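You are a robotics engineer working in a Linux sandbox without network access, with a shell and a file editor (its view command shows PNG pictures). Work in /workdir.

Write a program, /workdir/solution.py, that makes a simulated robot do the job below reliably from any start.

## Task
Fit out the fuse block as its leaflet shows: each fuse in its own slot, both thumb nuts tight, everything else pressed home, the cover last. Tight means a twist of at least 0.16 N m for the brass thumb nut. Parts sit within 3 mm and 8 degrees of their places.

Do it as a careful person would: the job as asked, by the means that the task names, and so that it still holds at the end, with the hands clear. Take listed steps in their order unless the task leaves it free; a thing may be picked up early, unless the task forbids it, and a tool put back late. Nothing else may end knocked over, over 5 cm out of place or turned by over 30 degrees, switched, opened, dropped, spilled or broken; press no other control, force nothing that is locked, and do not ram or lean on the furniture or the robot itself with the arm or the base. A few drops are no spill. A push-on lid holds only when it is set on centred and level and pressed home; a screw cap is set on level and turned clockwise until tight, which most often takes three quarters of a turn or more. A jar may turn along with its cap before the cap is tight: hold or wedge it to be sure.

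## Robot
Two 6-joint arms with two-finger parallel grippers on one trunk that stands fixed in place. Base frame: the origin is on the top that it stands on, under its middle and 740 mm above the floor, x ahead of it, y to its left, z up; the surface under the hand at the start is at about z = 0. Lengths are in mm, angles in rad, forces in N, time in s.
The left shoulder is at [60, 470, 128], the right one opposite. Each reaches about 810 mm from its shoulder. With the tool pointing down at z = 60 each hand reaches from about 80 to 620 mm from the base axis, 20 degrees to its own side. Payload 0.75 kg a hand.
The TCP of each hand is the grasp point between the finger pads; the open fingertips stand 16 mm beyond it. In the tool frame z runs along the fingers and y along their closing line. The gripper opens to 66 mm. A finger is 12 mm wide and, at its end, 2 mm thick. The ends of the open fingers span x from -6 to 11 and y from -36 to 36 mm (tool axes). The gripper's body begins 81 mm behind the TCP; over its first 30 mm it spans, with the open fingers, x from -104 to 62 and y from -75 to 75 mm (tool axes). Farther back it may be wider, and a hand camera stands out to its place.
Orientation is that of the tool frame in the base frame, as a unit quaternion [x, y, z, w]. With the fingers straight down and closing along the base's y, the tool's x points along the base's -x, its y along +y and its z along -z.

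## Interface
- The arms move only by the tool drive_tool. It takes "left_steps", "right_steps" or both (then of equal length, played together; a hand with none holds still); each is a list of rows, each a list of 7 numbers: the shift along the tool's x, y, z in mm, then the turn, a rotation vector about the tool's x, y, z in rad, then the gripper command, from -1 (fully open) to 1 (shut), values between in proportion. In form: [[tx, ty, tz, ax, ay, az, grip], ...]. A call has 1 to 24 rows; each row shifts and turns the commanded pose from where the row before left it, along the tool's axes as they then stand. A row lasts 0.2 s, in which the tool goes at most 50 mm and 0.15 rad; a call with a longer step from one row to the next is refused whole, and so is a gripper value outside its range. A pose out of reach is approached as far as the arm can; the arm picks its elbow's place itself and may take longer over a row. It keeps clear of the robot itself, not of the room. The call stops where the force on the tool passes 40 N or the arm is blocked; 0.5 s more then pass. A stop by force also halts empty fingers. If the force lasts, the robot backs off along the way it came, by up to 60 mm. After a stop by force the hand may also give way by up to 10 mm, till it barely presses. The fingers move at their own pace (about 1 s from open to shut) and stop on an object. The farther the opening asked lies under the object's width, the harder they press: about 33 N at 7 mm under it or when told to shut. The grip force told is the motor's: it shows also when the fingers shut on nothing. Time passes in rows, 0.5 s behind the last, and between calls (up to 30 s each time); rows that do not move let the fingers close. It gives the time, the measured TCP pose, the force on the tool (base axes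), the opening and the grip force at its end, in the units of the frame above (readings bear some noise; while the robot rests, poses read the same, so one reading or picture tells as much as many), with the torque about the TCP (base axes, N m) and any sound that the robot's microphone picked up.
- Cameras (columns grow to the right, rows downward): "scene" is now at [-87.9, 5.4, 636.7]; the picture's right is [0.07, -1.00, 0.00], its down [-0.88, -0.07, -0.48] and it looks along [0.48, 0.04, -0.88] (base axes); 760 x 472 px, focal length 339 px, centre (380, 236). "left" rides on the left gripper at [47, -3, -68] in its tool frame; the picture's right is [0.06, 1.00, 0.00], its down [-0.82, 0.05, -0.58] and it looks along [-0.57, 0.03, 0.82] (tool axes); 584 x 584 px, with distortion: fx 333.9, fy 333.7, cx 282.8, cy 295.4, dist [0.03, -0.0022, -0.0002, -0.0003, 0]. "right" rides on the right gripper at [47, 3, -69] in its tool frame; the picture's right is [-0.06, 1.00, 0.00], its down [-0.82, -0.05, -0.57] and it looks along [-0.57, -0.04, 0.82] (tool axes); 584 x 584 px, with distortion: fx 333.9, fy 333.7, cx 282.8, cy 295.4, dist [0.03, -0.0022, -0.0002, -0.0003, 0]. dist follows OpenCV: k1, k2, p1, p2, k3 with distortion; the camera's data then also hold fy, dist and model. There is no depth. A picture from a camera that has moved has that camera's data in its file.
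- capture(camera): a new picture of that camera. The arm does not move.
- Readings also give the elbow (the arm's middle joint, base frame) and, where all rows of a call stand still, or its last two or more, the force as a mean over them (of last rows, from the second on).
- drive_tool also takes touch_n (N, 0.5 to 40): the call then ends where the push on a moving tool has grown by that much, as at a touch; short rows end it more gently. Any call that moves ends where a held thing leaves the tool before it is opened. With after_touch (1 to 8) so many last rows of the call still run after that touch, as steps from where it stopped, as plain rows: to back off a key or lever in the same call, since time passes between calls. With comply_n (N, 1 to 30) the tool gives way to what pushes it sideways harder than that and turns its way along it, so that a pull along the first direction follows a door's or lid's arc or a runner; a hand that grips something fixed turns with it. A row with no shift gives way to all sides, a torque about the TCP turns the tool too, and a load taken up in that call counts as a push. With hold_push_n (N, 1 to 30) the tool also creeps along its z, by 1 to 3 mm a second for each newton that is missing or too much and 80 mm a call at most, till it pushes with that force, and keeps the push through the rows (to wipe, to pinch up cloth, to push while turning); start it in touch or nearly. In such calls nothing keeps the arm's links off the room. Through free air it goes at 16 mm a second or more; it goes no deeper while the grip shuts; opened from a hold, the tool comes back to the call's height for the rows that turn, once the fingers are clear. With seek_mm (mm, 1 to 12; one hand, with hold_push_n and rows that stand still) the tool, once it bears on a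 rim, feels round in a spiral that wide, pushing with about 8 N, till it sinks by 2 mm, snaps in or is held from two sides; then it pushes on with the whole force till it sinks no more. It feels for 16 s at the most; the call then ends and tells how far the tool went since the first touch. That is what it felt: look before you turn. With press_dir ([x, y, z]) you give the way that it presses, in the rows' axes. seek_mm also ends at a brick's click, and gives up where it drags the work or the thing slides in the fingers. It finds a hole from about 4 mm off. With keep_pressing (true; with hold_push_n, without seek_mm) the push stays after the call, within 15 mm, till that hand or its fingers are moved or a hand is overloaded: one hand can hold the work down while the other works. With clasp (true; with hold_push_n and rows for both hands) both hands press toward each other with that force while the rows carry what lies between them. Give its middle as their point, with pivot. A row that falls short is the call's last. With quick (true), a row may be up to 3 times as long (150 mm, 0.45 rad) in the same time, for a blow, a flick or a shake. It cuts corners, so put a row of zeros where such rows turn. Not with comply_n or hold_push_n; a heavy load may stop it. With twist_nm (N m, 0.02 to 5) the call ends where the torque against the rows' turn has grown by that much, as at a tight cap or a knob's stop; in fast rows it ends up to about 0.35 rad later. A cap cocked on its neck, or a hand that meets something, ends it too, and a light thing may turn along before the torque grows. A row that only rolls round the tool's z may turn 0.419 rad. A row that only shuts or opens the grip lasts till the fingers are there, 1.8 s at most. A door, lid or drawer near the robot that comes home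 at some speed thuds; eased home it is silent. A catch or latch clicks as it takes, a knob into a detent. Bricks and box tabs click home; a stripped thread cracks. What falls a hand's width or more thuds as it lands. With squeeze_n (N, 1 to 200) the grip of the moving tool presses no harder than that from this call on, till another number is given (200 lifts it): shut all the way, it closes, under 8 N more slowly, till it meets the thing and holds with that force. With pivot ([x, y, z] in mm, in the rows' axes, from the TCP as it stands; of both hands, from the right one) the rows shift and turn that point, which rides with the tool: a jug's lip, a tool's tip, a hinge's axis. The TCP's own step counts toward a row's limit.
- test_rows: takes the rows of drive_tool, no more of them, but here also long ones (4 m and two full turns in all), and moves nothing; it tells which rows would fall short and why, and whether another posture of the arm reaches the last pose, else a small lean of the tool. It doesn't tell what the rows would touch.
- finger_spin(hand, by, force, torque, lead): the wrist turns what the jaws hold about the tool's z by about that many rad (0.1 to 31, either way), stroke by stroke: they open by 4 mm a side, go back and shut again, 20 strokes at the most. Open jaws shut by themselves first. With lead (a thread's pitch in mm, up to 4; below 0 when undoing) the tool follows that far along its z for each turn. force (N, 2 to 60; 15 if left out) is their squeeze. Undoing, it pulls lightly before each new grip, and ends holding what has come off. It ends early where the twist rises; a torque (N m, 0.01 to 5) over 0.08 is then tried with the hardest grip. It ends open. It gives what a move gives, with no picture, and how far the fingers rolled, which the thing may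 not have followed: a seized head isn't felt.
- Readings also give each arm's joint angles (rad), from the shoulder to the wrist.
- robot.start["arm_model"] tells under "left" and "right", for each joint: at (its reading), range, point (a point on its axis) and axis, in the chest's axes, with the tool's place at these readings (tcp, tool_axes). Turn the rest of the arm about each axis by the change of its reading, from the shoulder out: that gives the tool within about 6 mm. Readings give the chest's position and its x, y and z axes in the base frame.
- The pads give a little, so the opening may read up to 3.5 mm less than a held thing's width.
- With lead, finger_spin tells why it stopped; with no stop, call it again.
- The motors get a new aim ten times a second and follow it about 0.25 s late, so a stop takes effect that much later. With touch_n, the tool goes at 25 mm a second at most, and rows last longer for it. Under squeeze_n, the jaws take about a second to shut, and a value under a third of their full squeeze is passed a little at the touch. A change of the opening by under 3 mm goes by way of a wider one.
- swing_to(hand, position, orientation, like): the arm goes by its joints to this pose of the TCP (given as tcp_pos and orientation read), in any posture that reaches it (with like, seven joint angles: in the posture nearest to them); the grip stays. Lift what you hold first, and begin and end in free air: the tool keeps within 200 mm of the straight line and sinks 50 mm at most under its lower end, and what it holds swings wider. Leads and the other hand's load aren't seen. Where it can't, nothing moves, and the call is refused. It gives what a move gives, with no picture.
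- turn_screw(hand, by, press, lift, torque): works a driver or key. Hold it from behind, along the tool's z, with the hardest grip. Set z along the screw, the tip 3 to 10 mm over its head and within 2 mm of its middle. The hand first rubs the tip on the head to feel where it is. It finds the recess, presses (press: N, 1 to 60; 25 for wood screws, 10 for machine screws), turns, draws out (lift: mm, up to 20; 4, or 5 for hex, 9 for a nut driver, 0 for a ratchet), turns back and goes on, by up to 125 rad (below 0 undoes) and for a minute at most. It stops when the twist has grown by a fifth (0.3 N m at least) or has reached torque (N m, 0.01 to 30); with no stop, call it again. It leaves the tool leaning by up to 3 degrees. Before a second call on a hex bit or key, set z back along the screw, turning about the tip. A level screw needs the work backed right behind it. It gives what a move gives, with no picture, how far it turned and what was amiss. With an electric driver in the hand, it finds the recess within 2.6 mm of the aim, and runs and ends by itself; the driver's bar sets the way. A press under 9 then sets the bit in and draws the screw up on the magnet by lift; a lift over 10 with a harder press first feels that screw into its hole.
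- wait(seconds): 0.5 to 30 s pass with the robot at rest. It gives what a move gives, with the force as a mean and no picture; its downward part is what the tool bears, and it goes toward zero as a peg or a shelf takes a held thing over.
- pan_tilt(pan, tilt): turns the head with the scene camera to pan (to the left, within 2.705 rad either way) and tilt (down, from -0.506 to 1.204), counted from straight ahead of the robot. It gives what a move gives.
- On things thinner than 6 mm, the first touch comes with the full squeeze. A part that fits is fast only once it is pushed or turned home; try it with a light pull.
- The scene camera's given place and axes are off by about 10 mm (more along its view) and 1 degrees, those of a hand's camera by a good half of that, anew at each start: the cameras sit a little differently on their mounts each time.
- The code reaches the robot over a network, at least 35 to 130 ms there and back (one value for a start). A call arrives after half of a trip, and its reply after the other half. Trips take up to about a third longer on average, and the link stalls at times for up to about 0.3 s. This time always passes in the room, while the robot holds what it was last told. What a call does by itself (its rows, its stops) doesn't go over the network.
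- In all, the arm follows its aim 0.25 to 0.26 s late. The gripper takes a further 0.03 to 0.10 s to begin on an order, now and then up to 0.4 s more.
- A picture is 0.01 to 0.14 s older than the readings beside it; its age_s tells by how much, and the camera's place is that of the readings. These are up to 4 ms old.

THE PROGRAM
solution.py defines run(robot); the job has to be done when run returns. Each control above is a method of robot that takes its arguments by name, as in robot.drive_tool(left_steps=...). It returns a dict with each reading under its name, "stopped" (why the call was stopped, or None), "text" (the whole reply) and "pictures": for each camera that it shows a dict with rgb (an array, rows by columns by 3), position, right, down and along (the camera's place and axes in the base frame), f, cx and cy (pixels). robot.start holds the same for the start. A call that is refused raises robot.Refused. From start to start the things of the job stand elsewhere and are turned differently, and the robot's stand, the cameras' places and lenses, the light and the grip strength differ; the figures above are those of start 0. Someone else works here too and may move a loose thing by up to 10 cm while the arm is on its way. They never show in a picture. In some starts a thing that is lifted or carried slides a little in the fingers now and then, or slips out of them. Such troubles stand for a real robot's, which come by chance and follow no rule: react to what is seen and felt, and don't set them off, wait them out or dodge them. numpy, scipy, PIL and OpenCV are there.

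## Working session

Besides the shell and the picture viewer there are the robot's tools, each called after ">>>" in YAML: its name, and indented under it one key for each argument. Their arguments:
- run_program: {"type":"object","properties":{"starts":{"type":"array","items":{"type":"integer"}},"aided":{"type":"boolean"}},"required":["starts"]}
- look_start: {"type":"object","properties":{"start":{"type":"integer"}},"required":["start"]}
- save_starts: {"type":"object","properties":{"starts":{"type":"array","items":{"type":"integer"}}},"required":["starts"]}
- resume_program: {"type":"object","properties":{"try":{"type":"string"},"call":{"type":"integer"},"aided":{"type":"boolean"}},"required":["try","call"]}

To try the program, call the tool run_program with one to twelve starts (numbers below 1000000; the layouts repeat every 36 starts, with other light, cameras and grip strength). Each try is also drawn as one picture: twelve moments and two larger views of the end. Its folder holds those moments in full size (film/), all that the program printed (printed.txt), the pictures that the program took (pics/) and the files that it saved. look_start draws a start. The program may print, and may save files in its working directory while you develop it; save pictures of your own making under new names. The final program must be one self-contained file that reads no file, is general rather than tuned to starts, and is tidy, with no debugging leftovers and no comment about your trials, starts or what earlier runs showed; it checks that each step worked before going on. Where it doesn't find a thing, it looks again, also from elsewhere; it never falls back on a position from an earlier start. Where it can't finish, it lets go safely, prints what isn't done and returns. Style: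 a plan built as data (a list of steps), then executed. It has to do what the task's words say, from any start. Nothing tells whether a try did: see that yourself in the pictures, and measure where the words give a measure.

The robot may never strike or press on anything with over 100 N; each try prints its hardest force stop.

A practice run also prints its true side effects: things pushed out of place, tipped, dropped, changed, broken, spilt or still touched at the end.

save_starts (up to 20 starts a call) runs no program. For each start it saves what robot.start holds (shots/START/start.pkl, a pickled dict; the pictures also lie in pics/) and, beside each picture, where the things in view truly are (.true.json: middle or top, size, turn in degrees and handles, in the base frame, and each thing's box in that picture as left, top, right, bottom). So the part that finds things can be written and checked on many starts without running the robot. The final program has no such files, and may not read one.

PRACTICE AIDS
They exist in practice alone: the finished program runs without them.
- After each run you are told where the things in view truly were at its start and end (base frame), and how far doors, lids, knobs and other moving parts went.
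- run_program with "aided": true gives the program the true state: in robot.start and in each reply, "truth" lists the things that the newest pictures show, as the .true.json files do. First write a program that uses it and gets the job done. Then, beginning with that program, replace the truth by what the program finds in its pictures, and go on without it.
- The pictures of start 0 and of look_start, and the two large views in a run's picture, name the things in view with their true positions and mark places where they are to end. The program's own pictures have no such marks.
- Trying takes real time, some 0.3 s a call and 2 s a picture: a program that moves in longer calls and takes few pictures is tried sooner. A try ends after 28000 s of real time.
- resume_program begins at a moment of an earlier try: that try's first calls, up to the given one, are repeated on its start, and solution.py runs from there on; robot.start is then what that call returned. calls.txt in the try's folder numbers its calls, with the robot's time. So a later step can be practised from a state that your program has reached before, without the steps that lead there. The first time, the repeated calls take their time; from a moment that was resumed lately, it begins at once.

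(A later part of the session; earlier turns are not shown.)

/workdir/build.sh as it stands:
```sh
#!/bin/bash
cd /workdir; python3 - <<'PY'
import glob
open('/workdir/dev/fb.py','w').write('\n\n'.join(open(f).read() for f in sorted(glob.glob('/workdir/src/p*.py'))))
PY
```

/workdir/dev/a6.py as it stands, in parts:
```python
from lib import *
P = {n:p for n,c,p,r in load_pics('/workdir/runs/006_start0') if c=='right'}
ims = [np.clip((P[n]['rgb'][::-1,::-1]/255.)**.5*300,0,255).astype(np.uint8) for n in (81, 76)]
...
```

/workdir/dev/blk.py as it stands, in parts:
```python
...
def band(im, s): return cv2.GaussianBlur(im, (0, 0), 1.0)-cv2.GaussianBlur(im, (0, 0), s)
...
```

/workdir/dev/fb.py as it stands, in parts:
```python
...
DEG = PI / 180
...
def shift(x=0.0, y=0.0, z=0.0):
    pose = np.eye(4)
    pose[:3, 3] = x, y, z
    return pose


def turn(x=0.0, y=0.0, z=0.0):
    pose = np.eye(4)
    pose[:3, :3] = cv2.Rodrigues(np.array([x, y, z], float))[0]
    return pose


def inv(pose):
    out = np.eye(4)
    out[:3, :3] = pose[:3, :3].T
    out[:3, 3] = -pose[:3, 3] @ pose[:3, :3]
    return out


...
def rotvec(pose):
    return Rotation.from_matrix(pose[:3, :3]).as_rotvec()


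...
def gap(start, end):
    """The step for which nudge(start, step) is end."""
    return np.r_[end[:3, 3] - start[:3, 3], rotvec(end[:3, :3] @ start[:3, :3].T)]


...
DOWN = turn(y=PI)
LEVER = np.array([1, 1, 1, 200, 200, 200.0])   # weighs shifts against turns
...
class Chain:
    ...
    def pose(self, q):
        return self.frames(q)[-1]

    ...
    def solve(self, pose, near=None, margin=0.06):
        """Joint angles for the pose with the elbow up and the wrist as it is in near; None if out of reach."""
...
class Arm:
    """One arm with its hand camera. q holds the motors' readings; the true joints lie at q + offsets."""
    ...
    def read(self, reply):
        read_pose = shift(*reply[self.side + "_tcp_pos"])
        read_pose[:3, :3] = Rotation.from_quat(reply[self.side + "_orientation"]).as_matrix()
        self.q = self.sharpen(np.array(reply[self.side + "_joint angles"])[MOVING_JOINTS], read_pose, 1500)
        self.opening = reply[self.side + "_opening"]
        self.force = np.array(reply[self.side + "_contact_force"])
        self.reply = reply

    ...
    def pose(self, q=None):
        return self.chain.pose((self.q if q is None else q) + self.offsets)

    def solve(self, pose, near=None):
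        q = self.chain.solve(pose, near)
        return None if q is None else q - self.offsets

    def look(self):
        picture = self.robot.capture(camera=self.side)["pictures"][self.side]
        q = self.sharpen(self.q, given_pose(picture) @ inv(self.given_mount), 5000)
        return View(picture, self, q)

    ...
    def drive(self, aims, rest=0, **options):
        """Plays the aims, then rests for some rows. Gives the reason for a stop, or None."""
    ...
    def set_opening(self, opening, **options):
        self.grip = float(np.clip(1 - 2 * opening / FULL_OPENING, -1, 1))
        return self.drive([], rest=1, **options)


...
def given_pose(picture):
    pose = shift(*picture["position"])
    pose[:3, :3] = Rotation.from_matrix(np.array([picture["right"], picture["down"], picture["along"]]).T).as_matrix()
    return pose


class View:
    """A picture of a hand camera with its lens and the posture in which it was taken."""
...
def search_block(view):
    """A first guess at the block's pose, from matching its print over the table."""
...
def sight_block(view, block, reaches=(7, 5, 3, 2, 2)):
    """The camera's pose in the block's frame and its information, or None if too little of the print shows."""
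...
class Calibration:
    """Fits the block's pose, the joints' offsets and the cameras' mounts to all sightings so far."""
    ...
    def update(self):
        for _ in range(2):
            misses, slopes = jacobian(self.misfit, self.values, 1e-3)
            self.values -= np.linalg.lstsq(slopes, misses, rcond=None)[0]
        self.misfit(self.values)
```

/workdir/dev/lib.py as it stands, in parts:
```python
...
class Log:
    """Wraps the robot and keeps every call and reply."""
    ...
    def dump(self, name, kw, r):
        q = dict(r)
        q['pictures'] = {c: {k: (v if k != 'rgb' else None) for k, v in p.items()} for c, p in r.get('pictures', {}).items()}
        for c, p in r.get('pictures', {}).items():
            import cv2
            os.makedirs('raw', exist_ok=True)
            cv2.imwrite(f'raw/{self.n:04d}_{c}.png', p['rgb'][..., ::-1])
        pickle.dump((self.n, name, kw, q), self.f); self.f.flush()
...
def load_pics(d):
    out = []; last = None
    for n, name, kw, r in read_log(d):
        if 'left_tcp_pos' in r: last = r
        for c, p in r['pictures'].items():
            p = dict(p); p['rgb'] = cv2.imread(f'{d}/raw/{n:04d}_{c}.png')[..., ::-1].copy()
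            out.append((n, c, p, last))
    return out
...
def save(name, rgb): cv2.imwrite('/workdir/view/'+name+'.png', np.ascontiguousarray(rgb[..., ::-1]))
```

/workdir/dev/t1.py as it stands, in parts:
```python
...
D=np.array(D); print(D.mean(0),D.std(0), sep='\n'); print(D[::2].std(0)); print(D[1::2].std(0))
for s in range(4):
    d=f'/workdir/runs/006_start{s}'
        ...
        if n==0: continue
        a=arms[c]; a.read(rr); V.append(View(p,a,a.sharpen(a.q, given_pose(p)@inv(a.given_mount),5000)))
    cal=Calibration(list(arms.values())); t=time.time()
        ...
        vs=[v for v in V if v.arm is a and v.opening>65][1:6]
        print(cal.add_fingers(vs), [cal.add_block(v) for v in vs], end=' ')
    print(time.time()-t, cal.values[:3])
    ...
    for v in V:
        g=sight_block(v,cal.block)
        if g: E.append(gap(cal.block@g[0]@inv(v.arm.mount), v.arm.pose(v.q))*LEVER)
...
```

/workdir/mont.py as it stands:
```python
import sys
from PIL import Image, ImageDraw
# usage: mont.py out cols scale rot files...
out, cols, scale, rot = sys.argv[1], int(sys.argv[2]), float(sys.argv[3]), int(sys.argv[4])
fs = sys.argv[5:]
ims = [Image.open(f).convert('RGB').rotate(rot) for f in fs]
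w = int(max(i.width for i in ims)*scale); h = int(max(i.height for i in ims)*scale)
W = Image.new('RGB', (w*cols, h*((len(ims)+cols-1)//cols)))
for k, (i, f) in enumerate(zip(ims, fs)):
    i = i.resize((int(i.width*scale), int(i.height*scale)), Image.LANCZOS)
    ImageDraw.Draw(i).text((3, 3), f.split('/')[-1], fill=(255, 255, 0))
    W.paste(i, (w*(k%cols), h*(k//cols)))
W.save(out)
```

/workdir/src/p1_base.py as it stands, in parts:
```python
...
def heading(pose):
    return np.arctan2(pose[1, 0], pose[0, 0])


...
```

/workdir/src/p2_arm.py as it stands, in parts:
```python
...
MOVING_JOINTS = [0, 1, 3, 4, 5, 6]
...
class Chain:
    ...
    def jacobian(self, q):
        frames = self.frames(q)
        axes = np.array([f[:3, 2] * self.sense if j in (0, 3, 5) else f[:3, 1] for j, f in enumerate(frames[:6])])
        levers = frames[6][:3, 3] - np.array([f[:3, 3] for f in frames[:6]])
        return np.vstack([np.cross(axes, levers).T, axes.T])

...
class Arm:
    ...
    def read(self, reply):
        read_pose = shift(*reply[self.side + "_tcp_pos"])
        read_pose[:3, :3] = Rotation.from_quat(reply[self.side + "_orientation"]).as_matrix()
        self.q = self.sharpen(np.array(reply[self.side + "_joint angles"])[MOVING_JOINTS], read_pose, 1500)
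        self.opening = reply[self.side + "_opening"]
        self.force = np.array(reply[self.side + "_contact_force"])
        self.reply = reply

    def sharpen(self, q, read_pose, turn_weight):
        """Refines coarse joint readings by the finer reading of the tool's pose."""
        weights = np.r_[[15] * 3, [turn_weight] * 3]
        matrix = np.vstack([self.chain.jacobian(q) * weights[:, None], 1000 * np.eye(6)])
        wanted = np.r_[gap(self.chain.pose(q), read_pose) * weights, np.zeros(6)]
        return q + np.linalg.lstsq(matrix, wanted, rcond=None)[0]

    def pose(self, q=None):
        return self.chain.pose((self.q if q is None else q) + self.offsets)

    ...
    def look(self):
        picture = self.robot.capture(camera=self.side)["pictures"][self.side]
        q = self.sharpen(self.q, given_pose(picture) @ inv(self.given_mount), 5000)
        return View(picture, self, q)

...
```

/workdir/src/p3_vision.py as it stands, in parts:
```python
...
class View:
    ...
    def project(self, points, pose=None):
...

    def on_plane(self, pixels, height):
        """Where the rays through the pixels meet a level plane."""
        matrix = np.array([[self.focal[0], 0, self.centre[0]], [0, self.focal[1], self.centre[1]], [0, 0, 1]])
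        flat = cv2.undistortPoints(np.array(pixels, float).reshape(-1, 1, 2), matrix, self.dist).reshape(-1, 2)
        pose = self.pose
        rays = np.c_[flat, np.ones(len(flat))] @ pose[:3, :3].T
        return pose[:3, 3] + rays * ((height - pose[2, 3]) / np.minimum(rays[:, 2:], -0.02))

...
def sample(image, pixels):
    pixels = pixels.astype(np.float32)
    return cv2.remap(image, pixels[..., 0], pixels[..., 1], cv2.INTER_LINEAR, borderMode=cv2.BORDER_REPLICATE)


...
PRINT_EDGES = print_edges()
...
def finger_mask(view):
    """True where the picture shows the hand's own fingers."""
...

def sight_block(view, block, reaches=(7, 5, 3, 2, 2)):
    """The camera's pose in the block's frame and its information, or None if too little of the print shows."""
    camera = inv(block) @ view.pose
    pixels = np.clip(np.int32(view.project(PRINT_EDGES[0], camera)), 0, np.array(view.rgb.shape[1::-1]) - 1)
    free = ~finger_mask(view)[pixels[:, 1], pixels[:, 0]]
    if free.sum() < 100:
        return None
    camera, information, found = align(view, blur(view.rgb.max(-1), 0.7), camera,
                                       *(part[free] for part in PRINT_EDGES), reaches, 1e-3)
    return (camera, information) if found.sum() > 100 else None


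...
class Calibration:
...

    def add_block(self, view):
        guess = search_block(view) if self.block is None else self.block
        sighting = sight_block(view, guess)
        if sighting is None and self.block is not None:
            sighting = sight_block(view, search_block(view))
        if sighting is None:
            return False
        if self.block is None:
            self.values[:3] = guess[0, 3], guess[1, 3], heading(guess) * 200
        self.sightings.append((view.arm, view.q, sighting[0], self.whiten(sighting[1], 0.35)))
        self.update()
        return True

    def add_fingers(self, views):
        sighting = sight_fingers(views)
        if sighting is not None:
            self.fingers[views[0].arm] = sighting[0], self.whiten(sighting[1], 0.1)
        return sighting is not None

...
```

```bash
cd /workdir/dev; cat > t2.py <<'EOF'
import lib, pickle, time
from fb import *
class R: pass
for s in (1,):
    d=f'/workdir/runs/006_start{s}'
    r=R(); r.start=pickle.load(open(f'/workdir/shots/{s}/start.pkl','rb'))
    arms={h:Arm(r,h) for h in ('left','right')}
    for n,c,p,rr in lib.load_pics(d):
        if c=='scene' or n>90 or 30<n<70: continue
        a=arms[c]; a.read(rr)
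        M=inv(a.chain.pose(a.q))@given_pose(p)
        v=View(p,a,a.q)
        b=search_block(v); g=sight_block(v,b)
        print(n,c,M[:3,3],rotvec(M@inv(a.given_mount))*1000, rr[c+'_opening'], a.q, b[:3,3], g is not None)
for i in range(0,12):
    r=R(); r.start=pickle.load(open(f'/workdir/shots/{i}/start.pkl','rb'))
    print(i,[Arm(r,h).given_mount[:3,3] for h in ('left','right')])
EOF
python3 t2.py
```

```text
0 right [ 47.24   2.64 -68.19] [0. 0. 0.] 66.0 [0.55 0.11 1.4  0.   1.65 0.54] [ 318. -132.   22.] False
0 left [ 48.23  -2.42 -68.7 ] [0. 0. 0.] 66.2 [0.92 0.37 1.03 0.   1.76 0.91] [282. -54.  46.] True
5 left [ 48.35  -2.28 -68.29] [0.2  0.73 0.79] 66.2 [1.07 0.75 0.55 0.33 2.   1.18] [285. -56.  38.] True
8 left [ 48.35  -2.34 -68.26] [0.26 0.27 0.21] 43.1 [1.07 0.76 0.53 0.33 2.01 1.18] [285. -56.  38.] True
11 left [ 48.64  -2.21 -68.03] [0.33 1.06 0.43] 19.9 [1.07 0.76 0.54 0.33 1.99 1.19] [285. -56.  38.] True
14 left [ 48.68  -2.11 -68.14] [ 0.28 -0.34  0.42] 0.0 [1.07 0.76 0.54 0.33 2.   1.19] [284. -55.  46.] True
17 left [ 47.22  -4.26 -68.71] [ 3.1   1.71 -0.88] 65.8 [ 0.76  0.11  1.58  0.45  1.32 -1.12] [298. -43.  54.] True
20 left [ 48.32  -1.86 -68.71] [ 0.44 -0.22  1.47] 65.8 [1.24 0.22 1.52 0.07 1.14 1.6 ] [286. -55.  38.] True
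23 left [ 47.14  -4.59 -68.79] [2.99 2.24 1.9 ] 65.8 [ 1.23  0.56  0.99 -0.02  1.69 -0.7 ] [290. -51.  38.] True
26 left [ 48.39  -2.11 -69.04] [ 0.15 -0.14  1.03] 65.8 [ 1.32  0.21  1.38 -0.06  1.33  1.5 ] [282. -57.  38.] True
29 left [ 46.2   -4.09 -69.39] [ 2.64 -0.43  1.15] 65.8 [ 1.29  0.14  1.75 -0.23  0.83 -1.02] [294. -52.  38.] True
72 right [ 47.28   2.63 -68.12] [ 0.06 -0.13 -1.12] 66.0 [1.07 0.76 0.52 0.32 2.01 1.18] [295. -35.  38.] True
75 right [ 47.23   2.86 -68.19] [ 0.2   0.08 -0.19] 43.0 [1.07 0.76 0.52 0.32 2.01 1.18] [295. -34.  38.] True
78 right [ 47.38   2.75 -67.97] [-0.35  0.28 -1.65] 20.1 [1.07 0.76 0.53 0.32 2.   1.18] [295. -35.  38.] True
81 right [ 47.2    2.93 -68.25] [-0.35  0.87  0.3 ] 0.0 [1.07 0.76 0.52 0.32 2.01 1.18] [293. -33.  46.] False
83 right [ 47.23   2.56 -68.58] [ 1.22  1.55 -0.06] 65.3 [1.23 0.55 0.68 0.09 1.86 2.28] [298. -38.  38.] True
86 right [ 47.33   3.07 -68.2 ] [ 0.37 -1.27 -0.41] 65.3 [ 1.35  0.2   1.39 -0.09  1.39  0.7 ] [290. -36.  38.] True
88 right [ 47.33   2.69 -68.08] [-0.15 -0.79  0.2 ] 65.3 [0.99 0.28 1.24 0.31 1.54 0.69] [292. -35.  46.] True
90 right [ 47.41   3.09 -68.14] [-1.19 -1.12 -0.32] 65.3 [1.11 0.62 0.67 0.08 1.98 0.73] [290. -36.  38.] True
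0 [array([ 46.64,  -4.3 , -68.92]), array([ 46.67,   2.38, -68.14])]
1 [array([ 48.23,  -2.42, -68.7 ]), array([ 47.24,   2.64, -68.19])]
2 [array([ 45.51,  -3.64, -68.66]), array([ 46.8 ,   2.85, -68.3 ])]
3 [array([ 45.85,  -2.37, -68.55]), array([ 47.12,   3.02, -68.2 ])]
4 [array([ 45.94,  -3.87, -69.34]), array([ 46.51,   2.8 , -68.72])]
5 [array([ 48.2 ,  -4.29, -69.04]), array([ 47.25,   2.48, -68.41])]
6 [array([ 45.85,  -2.55, -68.92]), array([ 46.77,   3.09, -68.22])]
7 [array([ 46.65,  -4.03, -69.03]), array([ 46.73,   2.66, -68.12])]
8 [array([ 48.35,  -2.57, -68.57]), array([ 47.39,   2.78, -68.12])]
9 [array([ 45.87,  -1.99, -69.04]), array([ 47.05,   3.05, -68.23])]
10 [array([ 46.31,  -3.61, -68.76]), array([ 46.67,   2.61, -68.09])]
11 [array([ 45.85,  -2.65, -68.92]), array([ 46.6 ,   3.22, -68.12])]
```

```bash
cd /workdir; python3 - <<'EOF'
s=open('src/p3_vision.py').read()
s=s.replace('''    return (camera, information) if found.sum() > 100 else None''','''    return (camera, information) if found.sum() > max(100, share * free.sum()) else None''')
s=s.replace("def sight_block(view, block, reaches=(7, 5, 3, 2, 2)):","def sight_block(view, block, share):")
s=s.replace("*(part[free] for part in PRINT_EDGES), reaches, 1e-3)","*(part[free] for part in PRINT_EDGES), (8, 5, 3, 2, 2), 1e-3)")
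a=s.index("    def add_block"); b=s.index("        self.sightings.append")
s=s[:a]+'''    def add_block(self, view, search=False):
        guess = search_block(view) if search else self.block
        sighting = sight_block(view, guess, 0.7 if search else 0.45)
        if sighting is None:
            return False
        if self.block is None:
            self.values[:3] = guess[0, 3], guess[1, 3], heading(guess) * 200
'''+s[b:]
open('src/p3_vision.py','w').write(s)
s=open('src/p2_arm.py').read()
a=s.index("        self.q = self.sharpen("); b=s.index("    def pose(self, q=None)")
s=s[:a]+'''        q = np.array(reply[self.side + "_joint angles"])[MOVING_JOINTS]
        weights = np.array([15, 15, 15, 1500, 1500, 1500])   # the pose's reading refines the joints' coarser ones
        matrix = np.vstack([self.chain.jacobian(q) * weights[:, None], 1000 * np.eye(6)])
        wanted = np.r_[gap(self.chain.pose(q), read_pose) * weights, np.zeros(6)]
        self.q = q + np.linalg.lstsq(matrix, wanted, rcond=None)[0]
        self.opening = reply[self.side + "_opening"]
        self.force = np.array(reply[self.side + "_contact_force"])
        self.reply = reply

'''+s[b:]
s=s.replace('''        picture = self.robot.capture(camera=self.side)["pictures"][self.side]
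        q = self.sharpen(self.q, given_pose(picture) @ inv(self.given_mount), 5000)
        return View(picture, self, q)''','''        return View(self.robot.capture(camera=self.side)["pictures"][self.side], self, self.q)''')
open('src/p2_arm.py','w').write(s)
s=open('dev/t1.py').read()
a=s.index("D=[]"); b=s.index("for s in range(4)")
s=s[:a]+s[b:]
s=s.replace("a.sharpen(a.q, given_pose(p)@inv(a.given_mount),5000)","a.q").replace("cal.add_block(v)","cal.add_block(v,True)").replace("sight_block(v,cal.block)","sight_block(v,cal.block,.6)")
s=s.replace("[1:6]","[1:NV]").replace("class R","import sys; NV=int(sys.argv[1])\nclass R")
s=s.replace("print(cal.add_fingers(vs), [cal.add_block(v,True) for v in vs], end=' ')","print(cal.add_fingers(vs), sum([cal.add_block(v,True) for v in vs]), end=' ')")
open('dev/t1.py','w').write(s)
EOF
./build.sh; cd dev; python3 t1.py 6; python3 t1.py 24
```

```text
True 5 True 5 2.862241744995117 [239.93   6.07   1.47]
52 52 tcp rms [0.59 0.62 0.56 0.71 0.7  0.39] max [1.26 1.65 1.49 1.55 1.61 1.1 ]
True 5 True 5 2.8810908794403076 [291.7  -43.94   0.92]
51 52 tcp rms [0.51 0.58 0.49 0.48 0.57 0.32] max [1.39 2.5  1.75 2.19 1.18 0.91]
True 5 True 5 2.9414267539978027 [292.56 -49.22  -2.67]
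51 52 tcp rms [0.59 0.59 0.36 0.51 0.99 0.34] max [1.42 1.53 0.83 1.19 2.44 0.88]
True 3 True 4 2.628978967666626 [196.86  56.06   0.23]
44 52 tcp rms [0.9  0.49 0.81 0.57 1.09 0.56] max [3.58 1.25 2.69 1.32 3.43 1.86]
True 22 True 22 20.390776872634888 [238.89   5.75   0.79]
52 52 tcp rms [0.39 0.4  0.31 0.43 0.47 0.17] max [1.06 1.31 0.83 1.15 0.94 0.42]
True 22 True 22 19.076721668243408 [292.08 -44.25   0.5 ]
51 52 tcp rms [0.45 0.46 0.4  0.33 0.44 0.14] max [1.36 1.93 1.1  0.9  1.21 0.36]
True 22 True 22 17.869603633880615 [292.28 -49.51  -2.54]
51 52 tcp rms [0.59 0.47 0.36 0.45 0.73 0.24] max [1.78 1.07 0.94 1.08 2.1  0.48]
True 13 True 19 15.346512079238892 [196.4   55.65   0.4 ]
44 52 tcp rms [0.92 0.63 0.63 0.8  1.05 0.27] max [3.11 1.76 1.84 2.22 2.88 0.55]
```

```bash
cd /workdir; cat > dev/ex.py <<'EOF'
import sys, time, pickle
import lib
from fb import *
def O(p, yaw=0, pitch=0, roll=0):
    return shift(*p) @ turn(z=yaw*DEG) @ turn(y=pitch*DEG) @ turn(x=roll*DEG) @ DOWN
def jump(arm, pose, rest=2):
    q = arm.solve(pose)
    assert q is not None, pose
    s = arm.drive([q], rest)
    if s: print('stop', s)
def setup(robot):
    rb = lib.Log(robot)
    L, R = Arm(rb, 'left'), Arm(rb, 'right')
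    cal = Calibration([L, R])
    jump(R, O([330, -420, 280]))
    for a, s in ((L, 1), (R, -1)):
        vs = []
        b = np.array([245, 0, 0.])
        for d, yaw, pitch, roll in (((30, 0, 190), 0, 10, 0), ((10, -10, 150), -80, 0, 0), ((0, -30, 140), 80, 10, 0), ((0, 20, 130), 0, 15, -20), ((0, 30, 130), -90, -30, 0)):
            jump(a, O(b+np.array(d)*[1, s, 1], yaw*s, pitch, roll*s), 3)
            v = a.look(); vs.append(v)
            if not cal.add_block(v, True): print('no block')
            b = np.r_[cal.block[:2, 3], 0]
        cal.add_fingers(vs); cal.update()
        jump(a, O([330, 420*s, 280]))
    print('block', cal.values[:3])
    return rb, L, R, cal
EOF
cat > solution.py <<'EOF'
import sys; sys.path.insert(0, '/workdir/dev')
from ex import *
def run(robot):
    rb, L, R, cal = setup(robot)
    B = cal.block[:3, 3]
    rng = np.random.default_rng(1)
    data = []; press = []
    for a, s in ((L, 1), (R, -1)):
        for base in (O(B+[0, 0, 90]), O(B+[0, 30*s, 90], -90*s, -45)):
            jump(a, base); aim = a.q+a.lag; q0 = aim.copy()
            for k in range(16):
                new = q0+rng.normal(size=6)*(0.03 if k % 2 == 0 else 0)
                if k % 2: new = aim+rng.normal(size=6)*0.012
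                qa = a.q; a.drive([new], 1); qb = a.q; a.drive([], 3)
                data.append((a.side, aim, new, qa, qb, a.q)); aim = new
        a.set_opening(0)
        for T in ((O(B+[-3, 30*s, 17+10]), O(B+[-3, 40, 17+10], -90, -45)) if s == 1 else (O(B+[-3, 30*s, 17+10]),)):
            jump(a, shift(z=70) @ T); jump(a, shift(z=15) @ T)
            for dz in (0, 6, 12, 18, 24, 32, 40, 24, 12, 0):
                aim = a.solve(shift(z=-dz) @ T); st = a.drive([aim], 4)
                v = a.look(); g = sight_block(v, cal.block, .4)
                true = cal.block @ g[0] @ inv(a.mount) if g else None
                press.append((a.side, dz, aim, a.q, a.pose(), true, a.force, a.reply[a.side+'_torque'], st, a.chain.jacobian(a.q)))
            jump(a, shift(z=90) @ T)
        a.set_opening(66)
        jump(a, O([330, 420*s, 280]))
    pickle.dump((data, press), open('id.pkl', 'wb'))
EOF
```

```text
(no output)
```

>>> run_program:
  starts: [0,3]

```text
start 0: the program ran to its end; ended at 299 s after 230 calls; force stops 2, the hardest at 41 N; side effects: none; picture: runs/007_start0/film.png
truly, at the start (base frame, mm): main fuse strip middle [224.0, -387.0, 7.0], turned 156.0 degrees; orange fuse middle [356.0, 230.0, 3.0], turned 151.0 degrees; red fuse middle [162.0, 361.0, 3.0], turned -107.0 degrees; blue fuse middle [213.0, 140.0, 8.0], turned -90.0 degrees; yellow fuse middle [333.0, 156.0, 3.0], turned 33.0 degrees; white fuse middle [105.0, -23.0, 3.0], turned -91.0 degrees; green fuse middle [273.0, 469.0, 3.0], turned 39.0 degrees; black relay middle [128.0, 239.0, 18.0], turned 149.0 degrees; black relay middle [126.0, 151.0, 18.0], turned -24.0 degrees; silver flasher can middle [334.0, 73.0, 22.0], turned 156.0 degrees; brass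 thumb nut middle [63.0, -55.0, 7.0], turned 157.0 degrees; red stud boot middle [286.0, -296.0, 7.0], turned 138.0 degrees; brass thumb nut middle [201.0, -244.0, 7.0], turned -157.0 degrees; red stud boot middle [203.0, -182.0, 7.0], turned -49.0 degrees; clear cover middle [391.0, -120.0, 48.0], turned 78.0 degrees; fuse rest middle [270.0, 305.0, 7.0], turned -90.0 degrees
truly, at the end (base frame, mm): main fuse strip middle [224.0, -387.0, 7.0], turned 156.0 degrees; orange fuse middle [356.0, 230.0, 3.0], turned 151.0 degrees; red fuse middle [162.0, 361.0, 3.0], turned -107.0 degrees; blue fuse middle [213.0, 140.0, 8.0], turned -90.0 degrees; yellow fuse middle [333.0, 156.0, 3.0], turned 33.0 degrees; white fuse middle [105.0, -23.0, 3.0], turned -91.0 degrees; green fuse middle [273.0, 469.0, 3.0], turned 39.0 degrees; black relay middle [128.0, 239.0, 18.0], turned 149.0 degrees; black relay middle [126.0, 151.0, 18.0], turned -24.0 degrees; silver flasher can middle [334.0, 73.0, 22.0], turned 156.0 degrees; brass thumb nut middle [63.0, -55.0, 7.0], turned 157.0 degrees; red stud boot middle [286.0, -296.0, 7.0], turned 138.0 degrees; brass thumb nut middle [201.0, -244.0, 7.0], turned -157.0 degrees; red stud boot middle [203.0, -182.0, 7.0], turned -49.0 degrees; clear cover middle [391.0, -120.0, 48.0], turned 78.0 degrees; fuse rest middle [270.0, 305.0, 7.0], turned -90.0 degrees
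no block
no block
block [237.26   5.53   1.4 ]

start 3: the program crashed; ended at 6 s after 3 calls; force stops 0; side effects: none; picture: runs/007_start3/film.png
truly, at the start (base frame, mm): main fuse strip middle [22.0, -231.0, 7.0], turned -70.0 degrees; orange fuse middle [336.0, 250.0, 3.0], turned 133.0 degrees; red fuse middle [54.0, 240.0, 3.0], turned 143.0 degrees; blue fuse middle [199.0, 543.0, 3.0], turned 167.0 degrees; yellow fuse middle [353.0, 354.0, 3.0], turned 108.0 degrees; white fuse middle [274.0, 529.0, 3.0], turned 164.0 degrees; green fuse middle [114.0, 263.0, 3.0], turned 112.0 degrees; black relay middle [382.0, 432.0, 18.0], turned -107.0 degrees; black relay middle [357.0, 145.0, 18.0], turned -166.0 degrees; brass thumb nut middle [157.0, -250.0, 7.0], turned -95.0 degrees; red stud boot middle [98.0, -149.0, 7.0], turned 39.0 degrees; brass thumb nut middle [327.0, -38.0, 7.0], turned 75.0 degrees; red stud boot middle [73.0, -91.0, 7.0], turned -140.0 degrees; clear cover middle [310.0, -302.0, 48.0], turned -111.0 degrees; fuse rest middle [220.0, 355.0, 7.0], turned -90.0 degrees; leaflet middle [524.0, 121.0, 133.0], turned -90.0 degrees
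truly, at the end (base frame, mm): main fuse strip middle [22.0, -231.0, 7.0], turned -70.0 degrees; orange fuse middle [336.0, 250.0, 3.0], turned 133.0 degrees; red fuse middle [54.0, 240.0, 3.0], turned 143.0 degrees; blue fuse middle [199.0, 543.0, 3.0], turned 167.0 degrees; yellow fuse middle [353.0, 354.0, 3.0], turned 108.0 degrees; white fuse middle [274.0, 529.0, 3.0], turned 164.0 degrees; green fuse middle [114.0, 263.0, 3.0], turned 112.0 degrees; black relay middle [382.0, 432.0, 18.0], turned -107.0 degrees; black relay middle [357.0, 145.0, 18.0], turned -166.0 degrees; brass thumb nut middle [157.0, -250.0, 7.0], turned -95.0 degrees; red stud boot middle [98.0, -149.0, 7.0], turned 39.0 degrees; brass thumb nut middle [327.0, -38.0, 7.0], turned 75.0 degrees; red stud boot middle [73.0, -91.0, 7.0], turned -140.0 degrees; clear cover middle [310.0, -302.0, 48.0], turned -111.0 degrees; leaflet middle [524.0, 121.0, 133.0], turned -90.0 degrees; fuse rest middle [220.0, 355.0, 7.0], turned -90.0 degrees
no block
Traceback (most recent call last):
  File "solution.py", line 4, in run
    rb, L, R, cal = setup(robot)
                    ~~~~~^^^^^^^
  File "/workdir/dev/ex.py", line 23, in setup
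    b = np.r_[cal.block[:2, 3], 0]
              ~~~~~~~~~^^^^^^^
TypeError: 'NoneType' object is not subscriptable
```

```bash
cd /workdir/dev; cat > t3.py <<'EOF'
import lib, pickle
from fb import *
np.set_printoptions(precision=1, suppress=True, linewidth=200)
data, press = pickle.load(open('/workdir/runs/007_start0/id.pkl','rb'))
for k in range(4):
    D = data[16*k:16*k+16]
    lag = np.array([d[2]-d[4] for d in D]); lag2 = np.array([d[2]-d[5] for d in D]); mv = np.array([d[4]-d[3] for d in D])
    print(D[0][0], D[0][3])
    for j in range(6):
        p = mv[:, j] > .004; n = mv[:, j] < -.004
        print('  ', j, 'pos', (lag2[p, j].mean()*1000).round(1), (lag2[p, j].std()*1000).round(1), 'neg', (lag2[n, j].mean()*1000).round(1), (lag2[n, j].std()*1000).round(1), 'creep', (np.abs(lag2-lag)[p|n, j].mean()*1000).round(1))
for side, dz, aim, q, T, true, f, tq, st, J in press:
    print(side[0], dz, 'lag', (aim-q)*1000, 'p', T[:3, 3], 'true-read', None if true is None else gap(T, true)*LEVER, f, (st or '')[:30])
EOF
python3 t3.py; cd ..; python3 mont.py view/a.png 4 0.75 180 runs/007_start3/raw/0003_left.png $(ls runs/007_start0/raw/*left.png | sed -n 2,6p) $(ls runs/007_start0/raw/*right.png | sed -n 2,6p) $(ls runs/007_start0/raw/*left.png | sed -n 22p)
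```

```text
left [1.2 0.5 1.2 0.  1.4 1.2]
   0 pos 2.2 2.3 neg -3.4 1.3 creep 0.3
   1 pos 1.2 2.7 neg -20.9 2.2 creep 0.7
   2 pos 4.7 6.3 neg -5.8 7.8 creep 0.8
   3 pos 7.9 1.5 neg 6.2 2.2 creep 0.4
   4 pos 0.5 4.1 neg 0.3 4.0 creep 0.7
   5 pos 3.3 1.9 neg -8.6 1.5 creep 0.3
left [ 1.   0.1  2.   0.9  0.5 -1.2]
   0 pos 0.2 2.7 neg -3.6 1.2 creep 0.3
   1 pos 5.2 1.9 neg -13.7 2.4 creep 0.5
   2 pos 12.0 1.7 neg -4.8 5.5 creep 0.8
   3 pos 16.0 10.5 neg 10.5 10.8 creep 2.6
   4 pos 0.8 3.5 neg -1.1 0.6 creep 0.8
   5 pos -1.4 11.3 neg -12.7 9.7 creep 2.0
right [1.2 0.5 1.1 0.  1.5 1.2]
   0 pos -3.6 1.8 neg -7.8 2.2 creep 0.2
   1 pos -5.5 2.5 neg -32.1 4.6 creep 0.9
   2 pos 15.7 5.1 neg 3.0 8.9 creep 1.0
   3 pos 12.4 1.3 neg 8.8 1.4 creep 0.3
   4 pos -3.8 5.2 neg -2.1 6.5 creep 1.1
   5 pos 0.5 1.8 neg -13.5 3.5 creep 0.3
right [ 1.   0.1  2.   0.9  0.5 -1.2]
   0 pos -5.1 1.3 neg -13.4 2.5 creep 0.4
   1 pos -2.9 0.0 neg -17.8 1.1 creep 0.3
   2 pos 8.8 4.7 neg -0.9 1.0 creep 0.5
   3 pos 12.8 8.3 neg 17.6 4.8 creep 0.7
   4 pos 9.3 3.6 neg 6.9 2.2 creep 1.4
   5 pos -8.4 7.8 neg -10.9 10.1 creep 0.5
l 0 lag [ 2.1 -2.  16.9  7.8 -2.1  1. ] p [238.2  32.2  68.8] true-read [-0.4 -0.2  0.1  0.6 -0.6 -0.1] [-0.3 -0.1  0.7] 
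l 6 lag [ 2.1 -0.8 14.   7.8 -0.6  1.3] p [238.1  32.6  62.5] true-read [-0.5 -0.1 -0.1  0.7 -0.5 -0. ] [0.3 0.1 1.5] 
l 12 lag [ 1.2  1.7 11.2  8.7  1.1  0.7] p [237.7  32.8  56.9] true-read [-0.4  0.   0.1  0.7 -0.3  0. ] [ 0.9 -0.4  0.5] 
l 18 lag [  0.7   6.1  18.2   8.6 -10.2   0.5] p [237.6  32.4  54.9] true-read [-0.2  0.1  0.1  0.5 -0.6  0.1] [-0.2  2.6 10.5] 
l 24 lag [  1.   19.1  17.8   7.6 -15.6  -0.3] p [237.5  32.4  54.9] true-read [-0.2  0.1  0.2  0.8 -0.7 -0.2] [-1.9  5.3 16.1] 
l 32 lag [  0.4  34.6  20.4   8.9 -27.1  -0.9] p [237.5  32.5  54.8] true-read [-0.2  0.2  0.3  0.6 -0.6 -0.1] [-2.8  8.6 23.6] 
l 40 lag [  0.4  47.6  27.1   8.5 -44.9  -0.8] p [237.4  32.5  54.7] true-read [-0.1  0.2  0.4  0.6 -0.7 -0.2] [-4.8 15.1 35.3] 
l 24 lag [ 0.7 24.5  8.7  8.5 -3.9 -0.6] p [237.5  32.6  54.9] true-read [-0.2  0.1  0.2  0.7 -0.7 -0.1] [-2.   5.6 14.4] 
l 12 lag [ 1.3  5.4 -1.8  7.9  0.9 -0.3] p [236.2  36.3  55. ] true-read [-0.5 -0.3 -0.   0.7 -0.2 -0.2] [-0.4  1.   1.3] 
l 0 lag [  0.9 -10.   -5.2   7.9  -0.3  -0.2] p [235.2  38.4  58.9] true-read [-0.5 -0.3 -0.   0.6 -0.2 -0.1] [ 0.2  0.7 -0.7] 
l 0 lag [ -2.5  12.   10.3  27.5   4.2 -28.8] p [236.   43.   72.5] true-read [-0.2  1.6 -1.2  0.2 -3.2  1.4] [-0.2  0.1  0.9] 
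l 6 lag [ -2.9   9.8   9.1  14.9   5.1 -19.6] p [235.8  42.7  65.6] true-read [-0.1  1.6 -1.   0.2 -3.1  1.3] [ 0.3 -0.1  0.4] 
l 12 lag [-2.9  9.7  7.7  5.   5.2 -9.5] p [235.8  42.5  59.6] true-read [-0.1  1.4 -1.1  0.2 -3.2  1.4] [-0.2 -1.2  1.5] 
l 18 lag [-2.6 16.9  7.  -5.8  3.6  0.8] p [235.9  41.7  57.2] true-read [-0.1  1.5 -1.   0.2 -2.9  1.5] [-1.3  5.5  8.2] 
l 24 lag [ -1.2  30.4   7.7   7.6  -1.4 -11.2] p [236.   41.2  57.1] true-read [-0.   1.6 -1.   0.4 -3.2  1.5] [-4.5 10.7 14.9] 
l 32 lag [ 1.7 45.3  9.4  2.1 -9.6 -8.3] p [236.9  39.4  57.1] true-read [-0.   1.4 -1.2  0.7 -3.1  1.5] [-7.2 17.7 23.4] 
l 40 lag [  6.1  62.8  10.6  11.3  -8.3 -13.6] p [239.9  38.7  57.1] true-read [-0.5  1.3 -1.   0.2 -3.1  1.3] [ 0.2 -0.4  0.6] stopped in row 3 (left hand): 
l 24 lag [  3.5  20.4  21.8  13.4  -6.6 -26.6] p [239.1  38.5  57.1] true-read [-0.1  1.5 -1.   0.3 -2.9  1.7] [ 3. -3.  9.] 
l 12 lag [  3.1   2.3  13.4  27.5  -6.6 -32.7] p [236.5  43.1  57.3] true-read [ 0.   1.3 -1.   0.2 -3.1  1.6] [ 1.8 -3.8  1.6] 
l 0 lag [  1.4  -8.6   3.2  32.1  -3.3 -28.5] p [234.2  47.   60.5] true-read [-0.3  1.3 -1.2  0.2 -3.   1.4] [ 1.7 -1.8 -0.3] 
r 0 lag [ 0.7 -9.3 22.4  5.6 -3.4  1.1] p [237.5 -20.   66.9] true-read [-0.1  0.7 -0.1  0.1  0.5 -0.1] [-0.1 -0.1  0.3] 
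r 6 lag [ 0.  -8.3 19.8  4.8 -2.9  0.3] p [236.9 -20.3  60.6] true-read [-0.3  0.5 -0.1  0.2  0.3  0. ] [0.2 0.5 0.2] 
r 12 lag [-0.7 -8.6 24.6  5.3 -4.8 -0.2] p [237.  -19.2  55.8] true-read [-0.2  0.6 -0.   0.1  0.1 -0.1] [-0.2  0.   2.3] 
r 18 lag [ -0.8   2.1  24.6   5.5 -10.2  -0.3] p [236.9 -19.4  54.9] true-read [-0.2  0.6  0.1  0.2 -0.1 -0.1] [ 0.3 -1.6 12.4] 
r 24 lag [ -1.   10.9  30.5   6.1 -23.3  -0.6] p [237.  -19.4  54.8] true-read [-0.2  0.6  0.2  0.2  0.1 -0.1] [-2.8 -6.6 18.2] 
r 32 lag [ -1.   29.9  27.    6.  -27.7  -0.5] p [236.8 -19.6  54.8] true-read [-0.1  0.6  0.1  0.3  0.2 -0.1] [ -3.1 -10.3  26.3] 
r 40 lag [ -1.7  42.3  35.8   3.7 -43.7  -0.4] p [236.4 -18.5  55.2] true-read [ 0.1  0.5 -0.1  0.1  0.5 -0.3] [-0.2  0.6  0. ] stopped in row 4 (right hand):
r 24 lag [-0.9 19.4 16.7  1.9 -4.1 -0.8] p [236.3 -18.9  55. ] true-read [ 0.1  0.5 -0.   0.3  0.3 -0.2] [ 1.2  1.9 12.2] 
r 12 lag [-0.1  4.5 -0.1  1.4 -0.9 -0.2] p [234.5 -24.4  55.1] true-read [-0.1  0.6 -0.2  0.  -0.4 -0.2] [0.3 0.  0.8] 
r 0 lag [ -0.1  -9.2 -11.3   1.6   1.6  -0.4] p [233.2 -28.   57.4] true-read [-0.2  0.6 -0.  -0.  -0.1 -0.2] [-0.2 -0.7 -1.5] 
```

View /workdir/view/a.png

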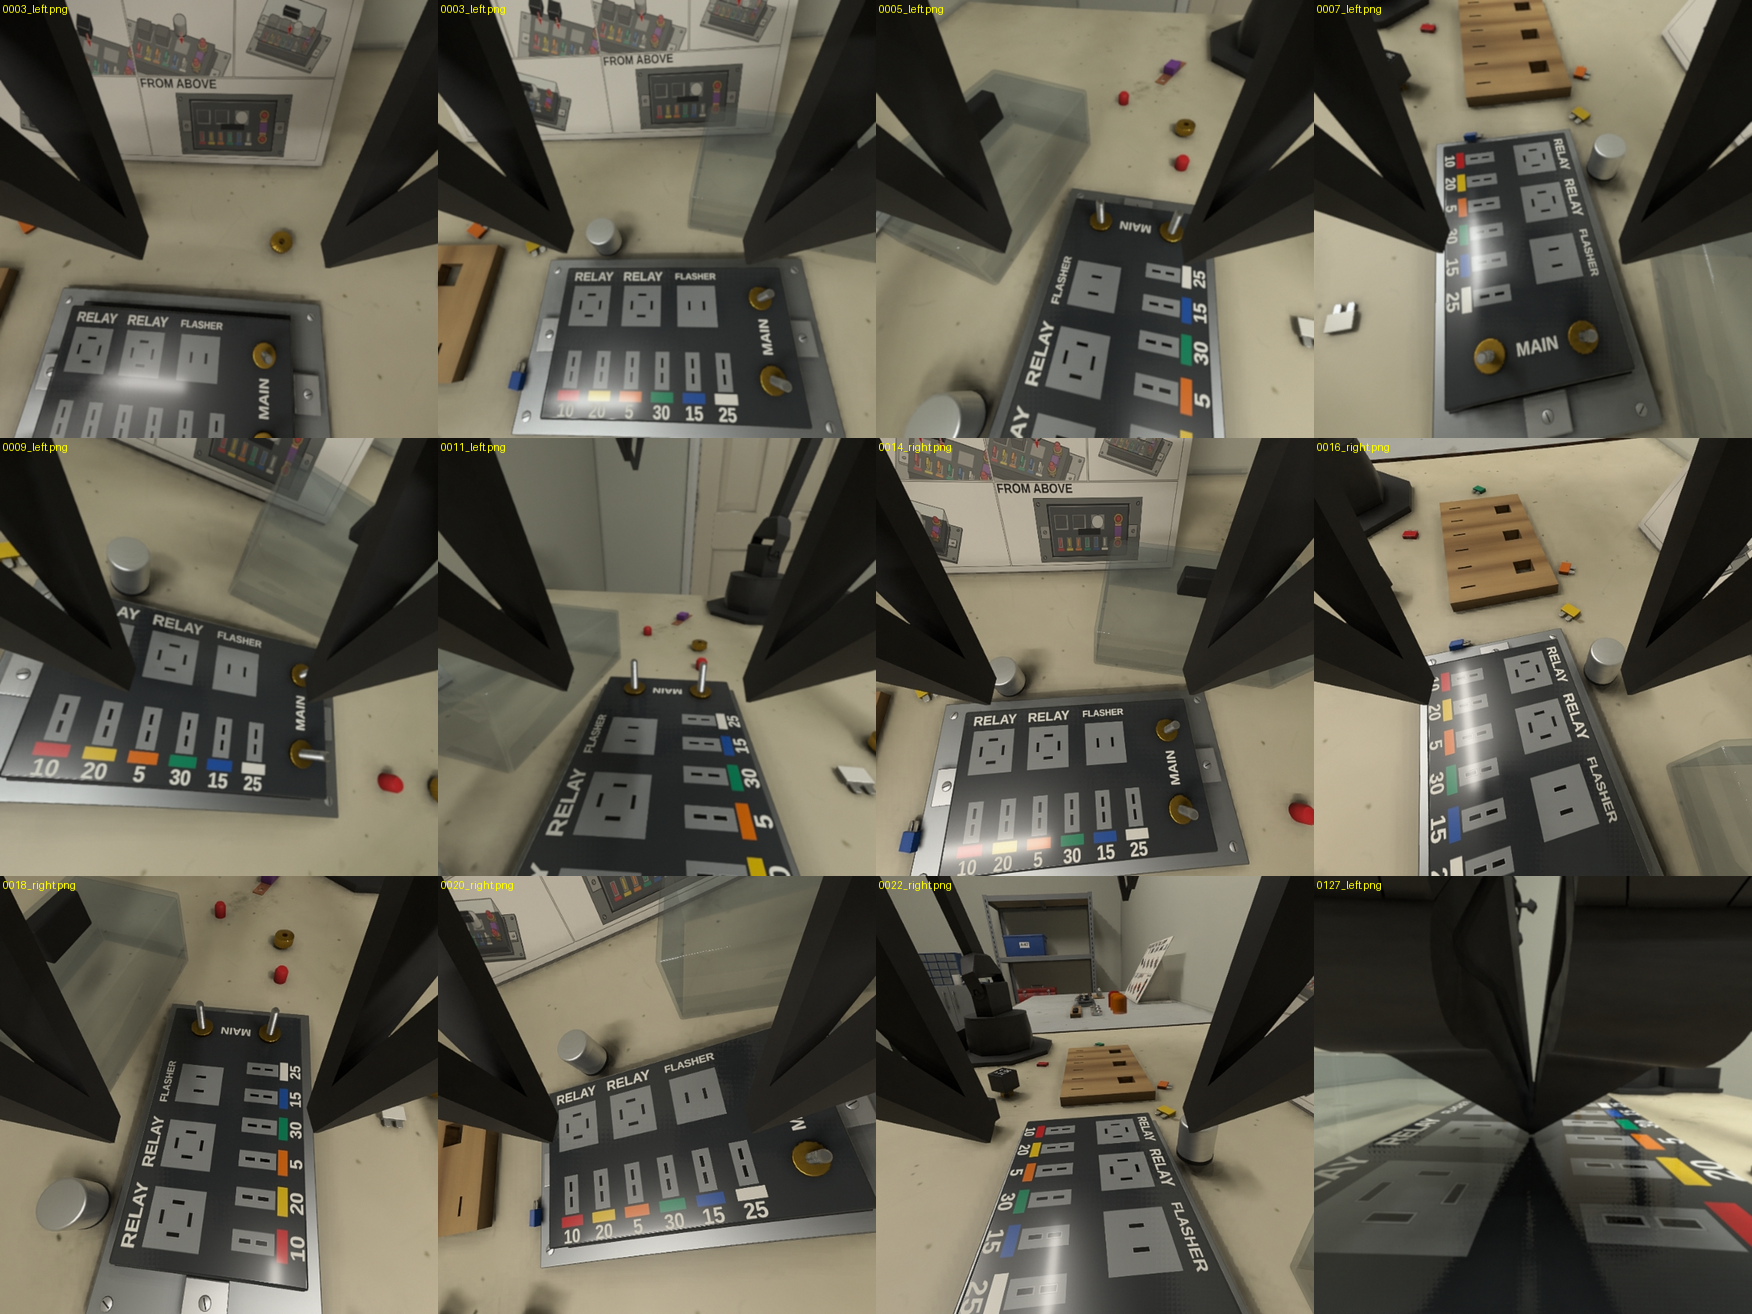

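```bash
cd /workdir; python3 - <<'EOF'
s=open('src/p3_vision.py').read()
a=s.index("    pixels = np.clip(np.int32(view.project(PRINT_EDGES"); b=s.index("    if free.sum() < 100")
s=s[:a]+"    free = view.shows(view.project(PRINT_EDGES[0], camera))\n"+s[b:]
s=s.replace('''    def on_plane(self''','''    def shows(self, pixels, border=8):
        """Which pixels lie in the picture and beside the hand's own fingers."""
        size = np.array(self.rgb.shape[1::-1])
        cells = np.clip(np.int32(pixels), 0, size - 1)
        return np.all((pixels > border) & (pixels < size - border), -1) & ~finger_mask(self)[cells[..., 1], cells[..., 0]]

    def on_plane(self''')
open('src/p3_vision.py','w').write(s)
EOF
./build.sh
cat > dev/t4.py <<'EOF'
import lib, pickle
from fb import *
class R: pass
def views(d, s, nv=30, search=True):
    r=R(); r.start=pickle.load(open(f'/workdir/shots/{s%36}/start.pkl','rb'))
    arms={h:Arm(r,h) for h in ('left','right')}
    V={}
    for n,c,p,rr in lib.load_pics(d):
        if n==0 or c=='scene': continue
        a=arms[c]; a.read(rr); V[n]=View(p,a,a.q); V[n].truth=rr.get('truth')
    cal=Calibration(list(arms.values()))
    for a in arms.values():
        vs=[v for v in V.values() if v.arm is a and v.opening>65][:nv]
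        cal.add_fingers(vs); [cal.add_block(v,True) for v in vs]
    return V, cal
def grid(im, u0, v0, res, step=10):
    im=im.copy()
    for k in range(-400,400,step):
        j=int((k-u0)/res); i=int((v0-k)/res)
        if 0<=j<im.shape[1]: im[::4,j]=(255,0,0); cv2.putText(im,str(k),(j+1,10),0,.35,(255,255,0))
        if 0<=i<im.shape[0]: im[i,::4]=(255,0,0); cv2.putText(im,str(k),(0,i-1),0,.35,(255,255,0))
    return im
def plane(v, cam, o, eu, ev, u0, u1, v0, v1, res, step=10, gam=.7):
    us=np.arange(u0,u1,res); vs=np.arange(v1,v0,-res)
    X=np.array(o)+us[None,:,None]*np.array(eu)+vs[:,None,None]*np.array(ev)
    im=sample(v.rgb, v.project(X,cam))
    return grid(np.uint8((im/255.)**gam*255),u0,v1,res,step)
if __name__=='__main__':
    V,cal=views('/workdir/runs/006_start0',0,10)
    cam=lambda n: sight_block(V[n],cal.block,.5)[0]
    a=np.hstack([plane(V[n],cam(n),(0,0,0),(0,-1,0),(1,0,0),40,140,-75,75,.25) for n in (113,116)]+[plane(V[n],cam(n),(0,0,-30),(0,-1,0),(1,0,0),40,140,-75,75,.25) for n in (113,116)])
    b=np.hstack([plane(V[n],cam(n),(0,-72,0),(1,0,0),(0,0,1),-50,50,-10,40,.25) for n in (120,105)]+[plane(V[n],cam(n),(0,0,-30),(0,-1,0),(1,0,0),-140,-40,-80,-30,.25) for n in (116,123)])
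    c=np.hstack([plane(V[n],cam(n),(-53,0,0),(0,-1,0),(0,0,1),-110,90,-45,5,.25) for n in (116,123)])
    lib.save('a',np.vstack([a,b,c]))
EOF
cd dev; python3 t4.py
```

```text
(no output)
```

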